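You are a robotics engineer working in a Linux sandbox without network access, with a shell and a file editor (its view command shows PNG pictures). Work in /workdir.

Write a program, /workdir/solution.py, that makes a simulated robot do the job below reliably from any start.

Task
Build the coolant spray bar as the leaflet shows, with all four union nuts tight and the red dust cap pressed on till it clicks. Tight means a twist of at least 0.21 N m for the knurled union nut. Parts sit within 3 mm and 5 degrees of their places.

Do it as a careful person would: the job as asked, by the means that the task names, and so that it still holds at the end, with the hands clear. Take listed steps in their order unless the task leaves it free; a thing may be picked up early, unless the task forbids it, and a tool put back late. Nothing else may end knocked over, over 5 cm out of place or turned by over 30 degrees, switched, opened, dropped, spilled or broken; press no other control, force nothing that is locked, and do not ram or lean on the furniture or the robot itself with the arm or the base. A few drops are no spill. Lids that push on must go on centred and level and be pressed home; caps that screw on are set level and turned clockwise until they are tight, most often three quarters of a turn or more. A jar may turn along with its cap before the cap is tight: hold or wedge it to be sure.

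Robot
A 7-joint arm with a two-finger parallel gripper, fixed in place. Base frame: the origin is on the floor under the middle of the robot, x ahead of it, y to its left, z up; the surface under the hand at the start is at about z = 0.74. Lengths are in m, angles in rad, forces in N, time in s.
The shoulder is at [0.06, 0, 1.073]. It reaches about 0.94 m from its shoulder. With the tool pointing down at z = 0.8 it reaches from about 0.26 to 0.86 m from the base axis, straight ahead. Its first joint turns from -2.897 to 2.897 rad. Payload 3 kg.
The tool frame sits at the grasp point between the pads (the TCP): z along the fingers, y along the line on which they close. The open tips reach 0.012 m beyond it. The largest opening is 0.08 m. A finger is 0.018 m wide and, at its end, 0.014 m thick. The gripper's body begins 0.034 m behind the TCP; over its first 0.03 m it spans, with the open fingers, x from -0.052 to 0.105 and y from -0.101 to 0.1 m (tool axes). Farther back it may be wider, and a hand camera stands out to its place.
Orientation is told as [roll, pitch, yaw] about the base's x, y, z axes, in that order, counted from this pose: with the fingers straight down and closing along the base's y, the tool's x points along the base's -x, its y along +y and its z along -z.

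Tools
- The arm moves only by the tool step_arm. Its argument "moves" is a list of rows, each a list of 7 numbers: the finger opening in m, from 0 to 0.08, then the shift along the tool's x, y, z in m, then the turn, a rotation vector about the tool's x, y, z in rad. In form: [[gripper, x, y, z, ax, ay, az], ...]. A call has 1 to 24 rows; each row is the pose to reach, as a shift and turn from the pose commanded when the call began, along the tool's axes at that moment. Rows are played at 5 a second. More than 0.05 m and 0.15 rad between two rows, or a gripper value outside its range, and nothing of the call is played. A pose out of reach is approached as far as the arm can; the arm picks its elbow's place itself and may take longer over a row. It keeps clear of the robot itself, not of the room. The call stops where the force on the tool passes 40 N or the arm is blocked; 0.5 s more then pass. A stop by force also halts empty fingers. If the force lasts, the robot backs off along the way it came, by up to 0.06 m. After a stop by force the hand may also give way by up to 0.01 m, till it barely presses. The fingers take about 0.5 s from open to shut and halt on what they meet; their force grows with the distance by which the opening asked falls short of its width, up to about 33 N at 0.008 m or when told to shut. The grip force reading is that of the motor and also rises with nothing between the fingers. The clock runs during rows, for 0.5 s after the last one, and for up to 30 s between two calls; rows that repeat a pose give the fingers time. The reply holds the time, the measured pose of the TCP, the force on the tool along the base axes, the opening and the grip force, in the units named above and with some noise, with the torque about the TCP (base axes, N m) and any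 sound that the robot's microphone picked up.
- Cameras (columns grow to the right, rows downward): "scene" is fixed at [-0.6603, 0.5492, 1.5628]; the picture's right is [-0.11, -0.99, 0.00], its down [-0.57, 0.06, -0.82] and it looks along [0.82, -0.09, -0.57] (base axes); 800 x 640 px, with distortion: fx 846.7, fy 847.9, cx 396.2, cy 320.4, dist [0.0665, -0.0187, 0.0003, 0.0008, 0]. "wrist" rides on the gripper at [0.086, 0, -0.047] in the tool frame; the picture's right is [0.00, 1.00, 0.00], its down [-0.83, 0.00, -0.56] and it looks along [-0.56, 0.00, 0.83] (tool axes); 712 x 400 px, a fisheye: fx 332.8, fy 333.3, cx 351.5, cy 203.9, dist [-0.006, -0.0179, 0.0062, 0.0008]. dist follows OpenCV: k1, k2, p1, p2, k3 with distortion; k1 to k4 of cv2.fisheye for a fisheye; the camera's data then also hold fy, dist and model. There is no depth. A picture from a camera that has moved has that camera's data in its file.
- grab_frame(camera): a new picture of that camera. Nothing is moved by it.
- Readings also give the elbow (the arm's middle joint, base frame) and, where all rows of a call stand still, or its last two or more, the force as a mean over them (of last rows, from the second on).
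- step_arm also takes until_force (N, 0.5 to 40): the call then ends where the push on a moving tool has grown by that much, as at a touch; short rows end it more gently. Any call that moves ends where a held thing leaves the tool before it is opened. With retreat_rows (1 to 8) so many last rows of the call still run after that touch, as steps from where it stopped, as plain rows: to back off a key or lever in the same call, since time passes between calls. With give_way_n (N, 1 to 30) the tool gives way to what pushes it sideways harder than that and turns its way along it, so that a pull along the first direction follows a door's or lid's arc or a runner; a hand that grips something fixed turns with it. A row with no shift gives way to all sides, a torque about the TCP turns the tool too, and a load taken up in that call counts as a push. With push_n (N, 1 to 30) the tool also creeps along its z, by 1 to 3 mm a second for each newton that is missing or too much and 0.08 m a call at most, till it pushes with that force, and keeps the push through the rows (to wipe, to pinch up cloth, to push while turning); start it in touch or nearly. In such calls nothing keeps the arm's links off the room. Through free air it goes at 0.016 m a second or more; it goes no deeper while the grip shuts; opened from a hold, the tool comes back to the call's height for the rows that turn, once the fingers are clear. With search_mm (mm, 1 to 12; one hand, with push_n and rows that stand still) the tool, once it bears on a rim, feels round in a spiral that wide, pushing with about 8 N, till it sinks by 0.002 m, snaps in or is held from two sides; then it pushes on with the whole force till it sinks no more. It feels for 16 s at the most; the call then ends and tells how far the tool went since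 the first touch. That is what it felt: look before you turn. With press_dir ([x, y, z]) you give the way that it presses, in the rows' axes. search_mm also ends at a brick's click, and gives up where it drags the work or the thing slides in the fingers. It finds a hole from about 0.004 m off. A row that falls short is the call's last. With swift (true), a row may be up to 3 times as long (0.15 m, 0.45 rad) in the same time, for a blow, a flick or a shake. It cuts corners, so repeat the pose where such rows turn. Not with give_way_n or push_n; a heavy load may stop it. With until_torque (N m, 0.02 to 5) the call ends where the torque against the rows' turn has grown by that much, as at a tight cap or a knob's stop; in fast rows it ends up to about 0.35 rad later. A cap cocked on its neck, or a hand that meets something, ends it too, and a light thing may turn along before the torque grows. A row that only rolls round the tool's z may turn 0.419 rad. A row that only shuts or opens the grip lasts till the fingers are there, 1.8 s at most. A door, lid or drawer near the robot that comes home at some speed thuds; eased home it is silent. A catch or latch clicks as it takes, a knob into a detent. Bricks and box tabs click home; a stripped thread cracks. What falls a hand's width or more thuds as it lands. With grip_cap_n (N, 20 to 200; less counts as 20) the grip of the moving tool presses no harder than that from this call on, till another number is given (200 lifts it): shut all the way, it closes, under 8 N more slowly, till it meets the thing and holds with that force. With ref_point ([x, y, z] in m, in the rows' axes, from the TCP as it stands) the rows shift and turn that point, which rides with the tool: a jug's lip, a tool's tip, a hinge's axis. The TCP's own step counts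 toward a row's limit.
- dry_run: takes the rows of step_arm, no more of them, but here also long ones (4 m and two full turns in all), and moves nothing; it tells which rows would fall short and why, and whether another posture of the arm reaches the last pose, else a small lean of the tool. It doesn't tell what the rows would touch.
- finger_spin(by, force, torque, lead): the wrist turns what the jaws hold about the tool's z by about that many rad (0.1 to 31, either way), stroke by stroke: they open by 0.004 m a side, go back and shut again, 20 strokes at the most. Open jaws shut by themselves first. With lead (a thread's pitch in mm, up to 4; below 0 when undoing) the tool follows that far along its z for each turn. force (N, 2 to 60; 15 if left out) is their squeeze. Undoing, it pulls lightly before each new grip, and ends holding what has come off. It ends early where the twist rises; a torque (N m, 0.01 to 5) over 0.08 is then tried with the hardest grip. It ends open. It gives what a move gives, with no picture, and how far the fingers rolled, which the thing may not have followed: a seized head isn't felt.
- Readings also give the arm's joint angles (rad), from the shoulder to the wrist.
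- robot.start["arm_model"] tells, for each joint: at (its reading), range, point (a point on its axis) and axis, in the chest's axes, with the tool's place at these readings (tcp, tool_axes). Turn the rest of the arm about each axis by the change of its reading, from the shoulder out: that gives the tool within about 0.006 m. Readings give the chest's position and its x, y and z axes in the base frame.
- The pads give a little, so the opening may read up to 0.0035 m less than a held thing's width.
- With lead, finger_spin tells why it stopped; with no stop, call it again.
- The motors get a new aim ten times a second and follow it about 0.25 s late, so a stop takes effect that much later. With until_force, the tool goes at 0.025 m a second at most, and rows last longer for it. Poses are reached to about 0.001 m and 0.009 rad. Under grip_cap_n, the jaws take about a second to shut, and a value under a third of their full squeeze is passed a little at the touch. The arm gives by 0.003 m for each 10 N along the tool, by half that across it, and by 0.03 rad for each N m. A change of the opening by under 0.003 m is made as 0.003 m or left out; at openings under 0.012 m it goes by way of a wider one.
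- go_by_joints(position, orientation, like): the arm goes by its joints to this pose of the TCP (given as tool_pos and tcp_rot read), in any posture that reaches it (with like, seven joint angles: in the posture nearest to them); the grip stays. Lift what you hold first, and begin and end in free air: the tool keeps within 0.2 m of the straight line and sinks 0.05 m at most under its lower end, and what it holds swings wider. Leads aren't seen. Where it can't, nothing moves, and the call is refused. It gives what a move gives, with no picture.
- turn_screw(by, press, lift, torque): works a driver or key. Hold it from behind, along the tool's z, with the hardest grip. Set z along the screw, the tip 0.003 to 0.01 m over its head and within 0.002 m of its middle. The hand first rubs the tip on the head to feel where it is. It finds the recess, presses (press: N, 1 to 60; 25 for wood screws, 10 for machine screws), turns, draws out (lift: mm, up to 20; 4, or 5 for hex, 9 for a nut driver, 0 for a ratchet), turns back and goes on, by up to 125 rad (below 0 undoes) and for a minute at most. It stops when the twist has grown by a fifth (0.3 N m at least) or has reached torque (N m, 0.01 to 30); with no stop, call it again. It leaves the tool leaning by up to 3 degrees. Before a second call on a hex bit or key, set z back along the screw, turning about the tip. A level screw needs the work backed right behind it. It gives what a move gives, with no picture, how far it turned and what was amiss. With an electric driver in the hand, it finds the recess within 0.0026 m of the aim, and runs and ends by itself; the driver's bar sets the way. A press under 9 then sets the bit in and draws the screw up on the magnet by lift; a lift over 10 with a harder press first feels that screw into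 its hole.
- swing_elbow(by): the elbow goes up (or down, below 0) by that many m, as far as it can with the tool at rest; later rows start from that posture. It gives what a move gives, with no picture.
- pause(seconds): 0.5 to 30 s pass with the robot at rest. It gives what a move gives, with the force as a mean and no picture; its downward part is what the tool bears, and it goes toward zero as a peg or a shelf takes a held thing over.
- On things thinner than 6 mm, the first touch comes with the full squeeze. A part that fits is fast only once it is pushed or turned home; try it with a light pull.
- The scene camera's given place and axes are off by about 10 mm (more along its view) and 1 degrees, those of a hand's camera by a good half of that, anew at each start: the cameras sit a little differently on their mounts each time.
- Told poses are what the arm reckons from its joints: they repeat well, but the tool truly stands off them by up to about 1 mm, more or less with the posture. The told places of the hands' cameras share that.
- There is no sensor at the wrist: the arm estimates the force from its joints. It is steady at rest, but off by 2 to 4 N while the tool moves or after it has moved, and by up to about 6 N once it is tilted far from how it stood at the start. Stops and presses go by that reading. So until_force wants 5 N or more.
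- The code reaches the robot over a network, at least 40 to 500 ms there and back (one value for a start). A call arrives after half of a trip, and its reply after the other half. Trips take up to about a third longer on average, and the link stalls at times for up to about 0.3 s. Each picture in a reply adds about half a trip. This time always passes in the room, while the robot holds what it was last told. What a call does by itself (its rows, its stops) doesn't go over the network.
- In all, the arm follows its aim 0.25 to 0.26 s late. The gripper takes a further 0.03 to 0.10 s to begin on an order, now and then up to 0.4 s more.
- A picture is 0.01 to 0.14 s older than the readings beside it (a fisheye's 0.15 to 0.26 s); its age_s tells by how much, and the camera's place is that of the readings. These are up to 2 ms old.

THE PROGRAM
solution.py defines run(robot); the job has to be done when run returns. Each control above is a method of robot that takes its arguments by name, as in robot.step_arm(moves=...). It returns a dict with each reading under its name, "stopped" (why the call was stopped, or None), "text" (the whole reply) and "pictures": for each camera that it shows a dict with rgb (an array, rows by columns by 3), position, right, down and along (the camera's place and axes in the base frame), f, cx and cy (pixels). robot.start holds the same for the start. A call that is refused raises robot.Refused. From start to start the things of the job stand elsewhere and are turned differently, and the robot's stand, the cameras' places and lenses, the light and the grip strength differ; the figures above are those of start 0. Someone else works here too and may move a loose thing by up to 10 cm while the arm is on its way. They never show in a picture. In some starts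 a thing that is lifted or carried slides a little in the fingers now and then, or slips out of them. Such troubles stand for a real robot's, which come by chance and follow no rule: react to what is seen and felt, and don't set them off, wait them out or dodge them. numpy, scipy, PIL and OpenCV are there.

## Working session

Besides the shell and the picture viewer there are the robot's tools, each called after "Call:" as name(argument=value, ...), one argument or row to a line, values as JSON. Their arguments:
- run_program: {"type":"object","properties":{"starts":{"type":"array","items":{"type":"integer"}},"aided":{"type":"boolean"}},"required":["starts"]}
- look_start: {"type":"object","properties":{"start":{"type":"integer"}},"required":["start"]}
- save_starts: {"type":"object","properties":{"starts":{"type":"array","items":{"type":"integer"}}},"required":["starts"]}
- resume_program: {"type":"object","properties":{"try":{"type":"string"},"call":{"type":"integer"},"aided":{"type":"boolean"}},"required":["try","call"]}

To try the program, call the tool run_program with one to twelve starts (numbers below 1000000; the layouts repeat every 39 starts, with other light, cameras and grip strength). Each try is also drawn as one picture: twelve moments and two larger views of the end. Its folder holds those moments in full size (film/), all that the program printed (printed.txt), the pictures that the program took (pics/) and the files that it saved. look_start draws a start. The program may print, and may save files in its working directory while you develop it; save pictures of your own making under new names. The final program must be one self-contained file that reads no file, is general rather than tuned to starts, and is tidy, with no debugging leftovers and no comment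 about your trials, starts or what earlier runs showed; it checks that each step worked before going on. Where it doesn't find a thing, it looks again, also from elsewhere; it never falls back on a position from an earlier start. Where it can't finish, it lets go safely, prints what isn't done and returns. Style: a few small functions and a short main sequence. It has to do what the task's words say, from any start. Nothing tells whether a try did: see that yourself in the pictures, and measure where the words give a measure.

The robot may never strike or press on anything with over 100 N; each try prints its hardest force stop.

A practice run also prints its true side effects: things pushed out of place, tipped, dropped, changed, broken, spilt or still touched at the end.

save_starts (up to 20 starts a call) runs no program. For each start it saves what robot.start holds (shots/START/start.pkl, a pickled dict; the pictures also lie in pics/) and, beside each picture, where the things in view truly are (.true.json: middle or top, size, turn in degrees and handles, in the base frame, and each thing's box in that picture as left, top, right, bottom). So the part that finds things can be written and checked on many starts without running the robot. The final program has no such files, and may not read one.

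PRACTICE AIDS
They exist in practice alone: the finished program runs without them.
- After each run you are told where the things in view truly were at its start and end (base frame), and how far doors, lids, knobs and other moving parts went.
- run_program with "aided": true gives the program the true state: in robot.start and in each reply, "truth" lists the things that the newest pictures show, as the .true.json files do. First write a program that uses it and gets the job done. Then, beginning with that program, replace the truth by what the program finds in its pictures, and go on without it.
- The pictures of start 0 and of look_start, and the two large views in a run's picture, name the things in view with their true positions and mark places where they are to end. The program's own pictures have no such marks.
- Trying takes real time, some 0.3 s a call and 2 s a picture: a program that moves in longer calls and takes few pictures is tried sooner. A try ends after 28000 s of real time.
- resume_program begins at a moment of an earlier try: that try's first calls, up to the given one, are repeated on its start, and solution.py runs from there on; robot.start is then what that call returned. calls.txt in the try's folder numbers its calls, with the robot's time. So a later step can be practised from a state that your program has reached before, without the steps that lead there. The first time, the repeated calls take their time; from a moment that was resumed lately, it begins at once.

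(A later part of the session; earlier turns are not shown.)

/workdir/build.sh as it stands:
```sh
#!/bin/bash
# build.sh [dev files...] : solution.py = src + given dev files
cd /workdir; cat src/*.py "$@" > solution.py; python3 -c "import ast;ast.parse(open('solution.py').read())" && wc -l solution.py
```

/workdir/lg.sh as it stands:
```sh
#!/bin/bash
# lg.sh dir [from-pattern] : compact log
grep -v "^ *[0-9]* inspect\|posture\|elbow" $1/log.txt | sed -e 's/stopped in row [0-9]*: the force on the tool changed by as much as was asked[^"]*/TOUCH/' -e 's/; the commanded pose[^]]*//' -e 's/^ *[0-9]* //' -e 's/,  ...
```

Call:
run_program(
  starts=[105,106,112,113,114,115,116,117,118,119],
  aided=true,
)

```text
start 105: the program ran to its end; ended at 2039 s after 1049 calls; force stops 0; side effects: none; picture: runs/054_start105/film.png
truly, at the start (base frame, m): spray bar body middle [0.479, 0.362, 0.766], turned -169.0 degrees; white check valve middle [0.347, 0.419, 0.751], turned -58.0 degrees; steel hose tail middle [0.218, 0.486, 0.761], turned -177.0 degrees; blue strainer middle [0.417, 0.5, 0.751], turned -155.0 degrees; brass spray jet middle [0.24, 0.427, 0.752], turned -75.0 degrees; blue strainer middle [0.194, 0.605, 0.756], turned 88.0 degrees; brass spray jet middle [0.378, 0.534, 0.767], turned -84.0 degrees; blue strainer middle [0.28, 0.52, 0.756], turned -10.0 degrees; brass spray jet middle [0.298, 0.375, 0.752], turned 43.0 degrees; knurled union nut middle [0.597, 0.108, 0.769], turned 23.0 degrees; knurled union nut middle [0.717, 0.148, 0.769], turned 152.0 degrees; knurled union nut middle [0.719, 0.323, 0.751], turned -95.0 degrees; knurled union nut middle [0.689, 0.012, 0.769], turned 16.0 degrees; red dust cap middle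 [0.787, 0.076, 0.767], turned 165.0 degrees; black parts board middle [0.687, 0.117, 0.749], turned -42.0 degrees
truly, at the end (base frame, m): spray bar body middle [0.478, 0.362, 0.766], turned -169.0 degrees; steel hose tail middle [0.565, 0.379, 0.819], turned 109.0 degrees; brass spray jet middle [0.392, 0.346, 0.81], turned -83.0 degrees; brass spray jet middle [0.502, 0.367, 0.81], turned -69.0 degrees; brass spray jet middle [0.447, 0.356, 0.81], turned 52.0 degrees; knurled union nut middle [0.392, 0.346, 0.795], turned -3.0 degrees; knurled union nut middle [0.502, 0.367, 0.795], turned 126.0 degrees; knurled union nut middle [0.447, 0.356, 0.795], turned -121.0 degrees; knurled union nut middle [0.565, 0.379, 0.795], turned -10.0 degrees; red dust cap middle [0.565, 0.379, 0.834], turned 165.0 degrees; spray bar leaflet middle [0.782, 0.543, 0.873], turned -58.0 degrees; black parts board middle [0.687, 0.117, 0.749], turned -42.0 degrees; black parts board middle [0.29, 0.573, 0.749], turned -45.0 degrees
port 1: the arm was stopped: stopped in row 1: the held thing left the tool; the commanded pose is now the measured one
port 1: the fingers missed the tail

start 106: the program ran to its end; ended at 2583 s after 1245 calls; force stops 0; side effects: none; picture: runs/054_start106/film.png
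truly, at the start (base frame, m): spray bar body middle [0.283, 0.564, 0.766], turned -157.0 degrees; white check valve middle [0.016, 0.585, 0.751], turned -65.0 degrees; steel hose tail middle [0.081, 0.76, 0.776], turned 130.0 degrees; blue strainer middle [0.133, 0.55, 0.748], turned 92.0 degrees; brass spray jet middle [0.165, 0.575, 0.747], turned 27.0 degrees; blue strainer middle [-0.021, 0.634, 0.751], turned -18.0 degrees; brass spray jet middle [0.166, 0.675, 0.767], turned -84.0 degrees; blue strainer middle [0.065, 0.533, 0.751], turned 107.0 degrees; brass spray jet middle [0.039, 0.803, 0.767], turned -91.0 degrees; knurled union nut middle [0.368, 0.343, 0.769], turned -179.0 degrees; knurled union nut middle [0.531, 0.195, 0.769], turned -140.0 degrees; knurled union nut middle [0.361, 0.459, 0.751], turned 166.0 degrees; knurled union nut middle [0.623, 0.314, 0.769], turned -130.0 degrees; red dust cap middle [0.413, 0.256, 0.749], turned -77.0 degrees; black parts board middle [0.486, 0.337, 0.749], turned -37.0 degrees; spray bar leaflet middle [0.515, 0.733, 0.873], turned -42.0 degrees
truly, at the end (base frame, m): spray bar body middle [0.283, 0.563, 0.766], turned -157.0 degrees; steel hose tail middle [0.364, 0.597, 0.819], turned 126.0 degrees; brass spray jet middle [0.202, 0.529, 0.81], turned -106.0 degrees; brass spray jet middle [0.305, 0.573, 0.81], turned -93.0 degrees; brass spray jet middle [0.254, 0.551, 0.81], turned 124.0 degrees; knurled union nut middle [0.305, 0.573, 0.795], turned 174.0 degrees; knurled union nut middle [0.364, 0.598, 0.795], turned -162.0 degrees; knurled union nut middle [0.202, 0.529, 0.795], turned 177.0 degrees; knurled union nut middle [0.254, 0.551, 0.795], turned -139.0 degrees; red dust cap middle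 [0.365, 0.597, 0.835], turned 104.0 degrees; spray bar leaflet middle [0.515, 0.733, 0.873], turned -42.0 degrees; black parts board middle [0.486, 0.337, 0.749], turned -37.0 degrees; black parts board middle [0.078, 0.714, 0.749], turned -45.0 degrees
port 3: the strainer is not where it was
port 3: the jet is not seated

start 112: the program ran to its end; ended at 1958 s after 1013 calls; force stops 0; side effects: none; picture: runs/054_start112/film.png
truly, at the start (base frame, m): spray bar body middle [0.56, 0.406, 0.766], turned 56.0 degrees; white check valve middle [0.333, 0.418, 0.751], turned 174.0 degrees; steel hose tail middle [0.364, 0.619, 0.776], turned 130.0 degrees; blue strainer middle [0.392, 0.477, 0.756], turned -110.0 degrees; brass spray jet middle [0.407, 0.576, 0.767], turned 59.0 degrees; blue strainer middle [0.257, 0.506, 0.751], turned -20.0 degrees; brass spray jet middle [0.291, 0.452, 0.752], turned 9.0 degrees; blue strainer middle [0.19, 0.557, 0.751], turned -89.0 degrees; brass spray jet middle [0.191, 0.63, 0.748], turned -179.0 degrees; knurled union nut middle [0.702, 0.256, 0.769], turned -40.0 degrees; knurled union nut middle [0.682, 0.049, 0.755], turned -49.0 degrees; knurled union nut middle [0.783, 0.327, 0.751], turned 166.0 degrees; knurled union nut middle [0.709, 0.149, 0.769], turned 97.0 degrees; red dust cap middle [0.864, 0.059, 0.749], turned -167.0 degrees; black parts board middle [0.723, 0.19, 0.749], turned -49.0 degrees
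truly, at the end (base frame, m): spray bar body middle [0.56, 0.407, 0.766], turned 56.0 degrees; steel hose tail middle [0.511, 0.333, 0.819], turned 154.0 degrees; brass spray jet middle [0.546, 0.387, 0.81], turned 64.0 degrees; brass spray jet middle [0.577, 0.433, 0.81], turned 14.0 degrees; brass spray jet middle [0.608, 0.48, 0.81], turned -73.0 degrees; knurled union nut middle [0.546, 0.387, 0.795], turned -80.0 degrees; knurled union nut middle [0.608, 0.48, 0.795], turned 16.0 degrees; knurled union nut middle [0.577, 0.433, 0.795], turned -173.0 degrees; knurled union nut middle [0.511, 0.334, 0.795], turned 71.0 degrees; red dust cap middle [0.511, 0.333, 0.834], turned 162.0 degrees; black parts board middle [0.723, 0.19, 0.749], turned -49.0 degrees; black parts board middle [0.361, 0.573, 0.749], turned -45.0 degrees; spray bar leaflet middle [0.822, 0.544, 0.873], turned -42.0 degrees
port 2: the jet is not seated

start 113: the program ran to its end; ended at 2262 s after 1022 calls; force stops 0; side effects: none; picture: runs/054_start113/film.png
truly, at the start (base frame, m): spray bar body middle [0.584, 0.344, 0.766], turned -144.0 degrees; white check valve middle [0.385, 0.484, 0.756], turned -107.0 degrees; steel hose tail middle [0.341, 0.429, 0.761], turned 99.0 degrees; blue strainer middle [0.293, 0.454, 0.751], turned 19.0 degrees; brass spray jet middle [0.357, 0.626, 0.767], turned -117.0 degrees; blue strainer middle [0.365, 0.379, 0.751], turned 58.0 degrees; brass spray jet middle [0.484, 0.499, 0.767], turned -84.0 degrees; blue strainer middle [0.232, 0.525, 0.751], turned -129.0 degrees; brass spray jet middle [0.457, 0.374, 0.747], turned -151.0 degrees; knurled union nut middle [0.716, 0.141, 0.769], turned 126.0 degrees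; knurled union nut middle [0.87, 0.041, 0.769], turned -169.0 degrees; knurled union nut middle [0.78, 0.356, 0.755], turned -1.0 degrees; knurled union nut middle [0.807, 0.071, 0.769], turned 83.0 degrees; red dust cap middle [0.728, 0.035, 0.749], turned -26.0 degrees; black parts board middle [0.396, 0.537, 0.749], turned -45.0 degrees
truly, at the end (base frame, m): spray bar body middle [0.584, 0.345, 0.766], turned -144.0 degrees; steel hose tail middle [0.655, 0.397, 0.819], turned -11.0 degrees; brass spray jet middle [0.558, 0.326, 0.81], turned -110.0 degrees; brass spray jet middle [0.603, 0.359, 0.81], turned -90.0 degrees; brass spray jet middle [0.513, 0.293, 0.81], turned 79.0 degrees; knurled union nut middle [0.558, 0.326, 0.795], turned 103.0 degrees; knurled union nut middle [0.655, 0.397, 0.795], turned 154.0 degrees; knurled union nut middle [0.513, 0.293, 0.795], turned -106.0 degrees; knurled union nut middle [0.603, 0.359, 0.795], turned 30.0 degrees; red dust cap middle [0.655, 0.397, 0.834], turned -26.0 degrees; spray bar leaflet middle [0.814, 0.559, 0.873], turned -51.0 degrees; black parts board middle [0.81, 0.165, 0.749], turned -41.0 degrees; black parts board middle [0.396, 0.538, 0.749], turned -45.0 degrees

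start 114: the program ran to its end; ended at 2368 s after 1115 calls; force stops 0; side effects: none; picture: runs/054_start114/film.png
truly, at the start (base frame, m): spray bar body middle [0.542, 0.414, 0.766], turned -56.0 degrees; white check valve middle [0.297, 0.453, 0.751], turned 52.0 degrees; steel hose tail middle [0.182, 0.585, 0.761], turned -116.0 degrees; blue strainer middle [0.426, 0.495, 0.748], turned -78.0 degrees; brass spray jet middle [0.271, 0.597, 0.767], turned -101.0 degrees; blue strainer middle [0.276, 0.502, 0.751], turned -120.0 degrees; brass spray jet middle [0.414, 0.569, 0.767], turned -84.0 degrees; blue strainer middle [0.359, 0.435, 0.751], turned -159.0 degrees; brass spray jet middle [0.155, 0.617, 0.752], turned 105.0 degrees; knurled union nut middle [0.594, 0.143, 0.769], turned 53.0 degrees; knurled union nut middle [0.638, 0.002, 0.751], turned 114.0 degrees; knurled union nut middle [0.694, 0.401, 0.751], turned -156.0 degrees; knurled union nut middle [0.76, 0.095, 0.769], turned -66.0 degrees; red dust cap middle [0.811, 0.112, 0.767], turned -18.0 degrees; black parts board middle [0.699, 0.163, 0.749], turned -54.0 degrees; black parts board middle [0.325, 0.608, 0.749], turned -45.0 degrees
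truly, at the end (base frame, m): spray bar body middle [0.542, 0.414, 0.766], turned -56.0 degrees; steel hose tail middle [0.493, 0.487, 0.819], turned -32.0 degrees; brass spray jet middle [0.56, 0.388, 0.81], turned -124.0 degrees; brass spray jet middle [0.591, 0.341, 0.81], turned -104.0 degrees; brass spray jet middle [0.529, 0.434, 0.81], turned 28.0 degrees; knurled union nut middle [0.529, 0.434, 0.795], turned 33.0 degrees; knurled union nut middle [0.591, 0.341, 0.795], turned 46.0 degrees; knurled union nut middle [0.493, 0.487, 0.795], turned -177.0 degrees; knurled union nut middle [0.56, 0.388, 0.795], turned -86.0 degrees; red dust cap middle [0.494, 0.487, 0.835], turned -18.0 degrees; black parts board middle [0.325, 0.608, 0.749], turned -45.0 degrees; spray bar leaflet middle [0.825, 0.522, 0.873], turned -47.0 degrees
port 3: the jet does not stand upright
port 3: the fingers missed the jet

start 115: the program ran to its end; ended at 2319 s after 954 calls; force stops 0; side effects: none; picture: runs/054_start115/film.png
truly, at the start (base frame, m): spray bar body middle [0.559, 0.356, 0.766], turned 78.0 degrees; white check valve middle [0.238, 0.498, 0.751], turned -65.0 degrees; steel hose tail middle [0.334, 0.442, 0.761], turned -147.0 degrees; blue strainer middle [0.35, 0.52, 0.756], turned 111.0 degrees; brass spray jet middle [0.349, 0.389, 0.752], turned 75.0 degrees; blue strainer middle [0.17, 0.57, 0.751], turned -113.0 degrees; brass spray jet middle [0.449, 0.534, 0.767], turned -84.0 degrees; blue strainer middle [0.406, 0.415, 0.751], turned 39.0 degrees; brass spray jet middle [0.25, 0.685, 0.747], turned 91.0 degrees; knurled union nut middle [0.659, 0.169, 0.769], turned 117.0 degrees; knurled union nut middle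 [0.712, 0.06, 0.769], turned 152.0 degrees; knurled union nut middle [0.719, 0.239, 0.769], turned -15.0 degrees; knurled union nut middle [0.816, 0.037, 0.769], turned 96.0 degrees; red dust cap middle [0.886, 0.121, 0.767], turned 32.0 degrees; black parts board middle [0.361, 0.573, 0.749], turned -45.0 degrees
truly, at the end (base frame, m): spray bar body middle [0.557, 0.357, 0.766], turned 78.0 degrees; steel hose tail middle [0.538, 0.271, 0.819], turned 103.0 degrees; brass spray jet middle [0.564, 0.388, 0.81], turned 70.0 degrees; brass spray jet middle [0.552, 0.333, 0.81], turned -90.0 degrees; brass spray jet middle [0.576, 0.443, 0.81], turned -57.0 degrees; knurled union nut middle [0.552, 0.333, 0.795], turned 111.0 degrees; knurled union nut middle [0.564, 0.388, 0.795], turned 146.0 degrees; knurled union nut middle [0.538, 0.271, 0.795], turned -37.0 degrees; knurled union nut middle [0.576, 0.443, 0.795], turned 90.0 degrees; red dust cap middle [0.538, 0.271, 0.834], turned 7.0 degrees; black parts board middle [0.776, 0.134, 0.749], turned -44.0 degrees; spray bar leaflet middle [0.811, 0.537, 0.873], turned -60.0 degrees; black parts board middle [0.361, 0.573, 0.749], turned -45.0 degrees

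start 116: the program ran to its end; ended at 2335 s after 994 calls; force stops 0; side effects: none; picture: runs/054_start116/film.png
truly, at the start (base frame, m): spray bar body middle [0.435, 0.434, 0.766], turned 80.0 degrees; white check valve middle [0.174, 0.497, 0.751], turned -177.0 degrees; steel hose tail middle [0.247, 0.43, 0.747], turned 141.0 degrees; blue strainer middle [0.286, 0.513, 0.756], turned -110.0 degrees; brass spray jet middle [0.134, 0.533, 0.752], turned 32.0 degrees; blue strainer middle [0.124, 0.581, 0.751], turned 93.0 degrees; brass spray jet middle [0.343, 0.569, 0.767], turned -84.0 degrees; blue strainer middle [0.21, 0.465, 0.751], turned 89.0 degrees; brass spray jet middle [0.216, 0.697, 0.767], turned -91.0 degrees; knurled union nut middle [0.526, 0.216, 0.769], turned -98.0 degrees; knurled union nut middle [0.651, 0.203, 0.769], turned 17.0 degrees; knurled union nut middle [0.593, 0.359, 0.751], turned -80.0 degrees; knurled union nut middle [0.699, 0.166, 0.769], turned 117.0 degrees; red dust cap middle [0.713, 0.053, 0.749], turned 4.0 degrees; black parts board middle [0.255, 0.608, 0.749], turned -45.0 degrees; spray bar leaflet middle [0.644, 0.605, 0.873], turned -52.0 degrees
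truly, at the end (base frame, m): spray bar body middle [0.434, 0.434, 0.766], turned 80.0 degrees; steel hose tail middle [0.418, 0.348, 0.819], turned -144.0 degrees; brass spray jet middle [0.429, 0.41, 0.81], turned 99.0 degrees; brass spray jet middle [0.449, 0.52, 0.81], turned -90.0 degrees; brass spray jet middle [0.439, 0.465, 0.81], turned -100.0 degrees; knurled union nut middle [0.43, 0.41, 0.795], turned -126.0 degrees; knurled union nut middle [0.44, 0.465, 0.795], turned -4.0 degrees; knurled union nut middle [0.418, 0.347, 0.795], turned -110.0 degrees; knurled union nut middle [0.45, 0.52, 0.795], turned 89.0 degrees; red dust cap middle [0.418, 0.348, 0.834], turned 4.0 degrees; black parts board middle [0.624, 0.199, 0.749], turned -53.0 degrees; spray bar leaflet middle [0.644, 0.605, 0.873], turned -52.0 degrees; black parts board middle [0.255, 0.608, 0.749], turned -45.0 degrees
port 2: the jet is not where it was

start 117: the program ran to its end; ended at 2049 s after 1031 calls; force stops 0; side effects: none; picture: runs/054_start117/film.png
truly, at the start (base frame, m): spray bar body middle [0.437, 0.448, 0.766], turned 83.0 degrees; white check valve middle [0.245, 0.507, 0.751], turned -48.0 degrees; steel hose tail middle [0.258, 0.725, 0.776], turned 130.0 degrees; blue strainer middle [0.197, 0.543, 0.751], turned 112.0 degrees; brass spray jet middle [0.389, 0.588, 0.747], turned -150.0 degrees; blue strainer middle [0.081, 0.67, 0.751], turned -108.0 degrees; brass spray jet middle [0.121, 0.627, 0.752], turned 176.0 degrees; blue strainer middle [0.301, 0.508, 0.751], turned -49.0 degrees; brass spray jet middle [0.166, 0.588, 0.747], turned -37.0 degrees; knurled union nut middle [0.655, 0.309, 0.769], turned -52.0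 degrees; knurled union nut middle [0.696, 0.217, 0.769], turned -175.0 degrees; knurled union nut middle [0.652, 0.461, 0.751], turned 127.0 degrees; knurled union nut middle [0.695, 0.123, 0.769], turned -27.0 degrees; red dust cap middle [0.587, 0.205, 0.749], turned -157.0 degrees; black parts board middle [0.255, 0.679, 0.749], turned -45.0 degrees
truly, at the end (base frame, m): spray bar body middle [0.435, 0.448, 0.766], turned 82.0 degrees; steel hose tail middle [0.423, 0.361, 0.819], turned 93.0 degrees; brass spray jet middle [0.447, 0.535, 0.81], turned 125.0 degrees; brass spray jet middle [0.431, 0.424, 0.81], turned 170.0 degrees; brass spray jet middle [0.439, 0.479, 0.81], turned -145.0 degrees; knurled union nut middle [0.439, 0.48, 0.795], turned -62.0 degrees; knurled union nut middle [0.432, 0.424, 0.795], turned 160.0 degrees; knurled union nut middle [0.423, 0.361, 0.795], turned 101.0 degrees; knurled union nut middle [0.447, 0.535, 0.795], turned -53.0 degrees; red dust cap middle [0.423, 0.361, 0.835], turned -67.0 degrees; black parts board middle [0.685, 0.261, 0.749], turned -49.0 degrees; spray bar leaflet middle [0.654, 0.689, 0.873], turned -38.0 degrees; black parts board middle [0.255, 0.679, 0.749], turned -45.0 degrees
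port 1: the nut does not go in

start 118: the program ran to its end; ended at 2061 s after 1054 calls; force stops 1, the hardest at 40 N; side effects: none; picture: runs/054_start118/film.png
truly, at the start (base frame, m): spray bar body middle [0.546, 0.34, 0.766], turned 81.0 degrees; white check valve middle [0.315, 0.484, 0.756], turned -107.0 degrees; steel hose tail middle [0.329, 0.583, 0.776], turned 130.0 degrees; blue strainer middle [0.144, 0.533, 0.751], turned -90.0 degrees; brass spray jet middle [0.242, 0.677, 0.748], turned -132.0 degrees; blue strainer middle [0.28, 0.398, 0.751], turned 167.0 degrees; brass spray jet middle [0.414, 0.499, 0.767], turned -84.0 degrees; blue strainer middle [0.221, 0.482, 0.751], turned -66.0 degrees; brass spray jet middle [0.286, 0.626, 0.767], turned -91.0 degrees; knurled union nut middle [0.639, 0.081, 0.769], turned -57.0 degrees; knurled union nut middle [0.762, 0.04, 0.769], turned -157.0 degrees; knurled union nut middle [0.649, 0.204, 0.769], turned 123.0 degrees; knurled union nut middle [0.74, 0.141, 0.769], turned -38.0 degrees; red dust cap middle [0.838, 0.093, 0.767], turned 70.0 degrees; black parts board middle [0.725, 0.108, 0.749], turned -38.0 degrees
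truly, at the end (base frame, m): spray bar body middle [0.545, 0.34, 0.766], turned 81.0 degrees; steel hose tail middle [0.532, 0.253, 0.819], turned 180.0 degrees; brass spray jet middle [0.558, 0.426, 0.81], turned 160.0 degrees; brass spray jet middle [0.55, 0.371, 0.81], turned -80.0 degrees; brass spray jet middle [0.541, 0.315, 0.81], turned -88.0 degrees; knurled union nut middle [0.559, 0.426, 0.795], turned -47.0 degrees; knurled union nut middle [0.55, 0.371, 0.795], turned 167.0 degrees; knurled union nut middle [0.531, 0.253, 0.795], turned 104.0 degrees; knurled union nut middle [0.541, 0.316, 0.795], turned -72.0 degrees; red dust cap middle [0.532, 0.253, 0.834], turned 71.0 degrees; black parts board middle [0.725, 0.108, 0.749], turned -38.0 degrees; spray bar leaflet middle [0.75, 0.557, 0.873], turned -44.0 degrees; black parts board middle [0.325, 0.537, 0.749], turned -45.0 degrees
port 2: the strainer is not where it was

start 119: the program ran to its end; ended at 2214 s after 1024 calls; force stops 0; side effects: none; picture: runs/054_start119/film.png
truly, at the start (base frame, m): spray bar body middle [0.573, 0.424, 0.766], turned -138.0 degrees; white check valve middle [0.48, 0.558, 0.751], turned -133.0 degrees; steel hose tail middle [0.19, 0.657, 0.761], turned 44.0 degrees; blue strainer middle [0.392, 0.548, 0.756], turned -110.0 degrees; brass spray jet middle [0.407, 0.647, 0.767], turned 59.0 degrees; blue strainer middle [0.237, 0.576, 0.751], turned -72.0 degrees; brass spray jet middle [0.404, 0.47, 0.752], turned 136.0 degrees; blue strainer middle [0.284, 0.511, 0.751], turned -148.0 degrees; brass spray jet middle [0.322, 0.732, 0.767], turned -91.0 degrees; knurled union nut middle [0.599, 0.179, 0.769], turned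 61.0 degrees; knurled union nut middle [0.841, 0.093, 0.755], turned 37.0 degrees; knurled union nut middle [0.699, 0.335, 0.769], turned -151.0 degrees; knurled union nut middle [0.701, 0.105, 0.769], turned -39.0 degrees; red dust cap middle [0.787, 0.145, 0.767], turned -31.0 degrees; black parts board middle [0.711, 0.193, 0.749], turned -52.0 degrees
truly, at the end (base frame, m): spray bar body middle [0.572, 0.425, 0.766], turned -138.0 degrees; steel hose tail middle [0.637, 0.483, 0.819], turned 127.0 degrees; brass spray jet middle [0.507, 0.366, 0.81], turned 39.0 degrees; brass spray jet middle [0.549, 0.403, 0.81], turned 135.0 degrees; brass spray jet middle [0.59, 0.441, 0.81], turned -90.0 degrees; knurled union nut middle [0.548, 0.403, 0.795], turned 33.0 degrees; knurled union nut middle [0.507, 0.366, 0.795], turned 110.0 degrees; knurled union nut middle [0.638, 0.484, 0.795], turned -178.0 degrees; knurled union nut middle [0.59, 0.441, 0.795], turned -37.0 degrees; red dust cap middle [0.637, 0.483, 0.834], turned -32.0 degrees; spray bar leaflet middle [0.773, 0.673, 0.873], turned -54.0 degrees; black parts board middle [0.711, 0.193, 0.749], turned -52.0 degrees; black parts board middle [0.361, 0.643, 0.749], turned -45.0 degrees
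port 2: the jet is not seated
```

```bash
cd /workdir; grep -h -B5 -A3 "  > .*force" runs/054_start118/log.txt | cut -c1-330 | head -30; echo; grep -h twists runs/054_*/log.txt | sed 's/.*twists//; s/[][, ]//g' | paste - - - -; W=150 ./lg.sh runs/054_start117 | grep -B16 "does not go in" | head -20
```

```text
 1479 CK 667 ('tighten', 'nut', 1)
 1479 TIGHTEN 1191.8
 1480   spin [0.543 0.316 0.809 0.    0.    2.443] 1.92
 1484   port [-0.5, -0.7, -0.3]
 1488   lower 0.8092 left 0.8 t1201.3 [0.5423, 0.3157, 0.81] F[1.0, 0.3, 0.1] w0.037 []
 1731   > t1357.7 [0.5417, 0.3151, 0.8087] F[1.6, -0.3, -1.4] w0.029 ['stopped in row 1: the force on the tool passed its limit at 40 N (the readings are from after the stop); the commanded pose is now the measured one']
 1884   twists [0, 0, 0, 0, 0, 0, 0, 0, 0, 0, 0, 0, 0, 1, 1, 1, 1, 1, 1, 1, 1, 1]
 1886 IS_SEATED 1452.4
 1889   port [-0.6, -0.9, -0.0]

0000110000000111111111	1110000010000111111111	0000100011000111111111	0000000100000111111111
0100101000100111111111	0001000000000011111111	0001000010000111111111	0010000000010111111111
0000000000100111111111	0000010000001111111111	0000000000001111111111	1000000000000111111111
0000000000000111111111	0000000000000111111111	0000000000010111011111	0100000000000111111111
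1000101001000111110111	0101000111000110111101	1100000000000111111111	0000100000000111011111
0100000010001111111111	0000000000000111111001	0001100100000111111111	1000101010000111111111
0000000000000111111111	0000000000000111111111	0000000000000111111111	0000000000000111111111
0000100010000111111111	1100110001110111111111	0110100100000111111111	0100000001010111111111
0000001000000111111111	0000000000000111111111	0000100000100111111111	0000000000000111111111
1000001000000111111111	0100010000000111111111	0111000000000111111111	0000011000110111111111
IS_SEATED 644.9
  port [-0.2,-0.1,-0.2]
  seated tail  [-0.2,-0.1,-0.0] f0.54  TRUE [425.0,360.0,819.0] t0
PICK nut [651.9,461.0,751.5] t0 f0.57 -> port w29.0 pitch [0. 0.] t 649.1
  refit nut [651.5,460.9,751.5] t0 f0.55  TRUE [652.0,461.0,751.0] t0
  lower 0.7690 left 0.3 t661.1 [0.652,0.4608,0.7693] F[1.0,-1.9,0.5] w0.037 []
  lower 0.7610 left 0.2 t662.8 [0.6521,0.4604,0.7612] F[2.1,-1.6,0.2] w0.037 []
  picked [-0.8,-0.4,21.0] 0 t665.4 [0.652,0.4608,0.7812] F[0.3,-1.1,-2.3] w0.0289 []
INSERT 665.4
  inhand [-0.8,0.1,21.0] 0.1 f0.55 [424.7,361.0,866.0]  TRUE [425.0,361.0,866.0] t0
  port [-0.1,0.0,-0.1]
  seated tail  [-0.4,-0.2,0.0] f0.61  TRUE [425.0,360.0,819.0] t0
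  aim [425.6,360.4,810.5] [  0.    0.1 165.3]
  lower 0.8110 left 4.0 t687.6 [0.4255,0.3601,0.815] F[0.4,-1.9,0.5] w0.0289 ["TOUCH"]
  > t691.7 [0.4255,0.3601,0.815] F[0.9,-0.9,0.5] w0.0289 ['the tool went since the first touch: [0.0,0.0,0.0]','it sank and bears again,or is held fro
  lower 0.8110 left 4.0 t694.1 [0.4255,0.3601,0.815] F[0.7,-1.6,1.5] w0.0289 ["TOUCH"]
  ! insert Trouble('the nut does not go in')
```

```bash
cd /workdir; ./build.sh; cmp solution.py tmp/solution_v051.py && cmp solution.py runs/051_start100/solution.py && echo identical
```

```text
1703 solution.py
identical
```

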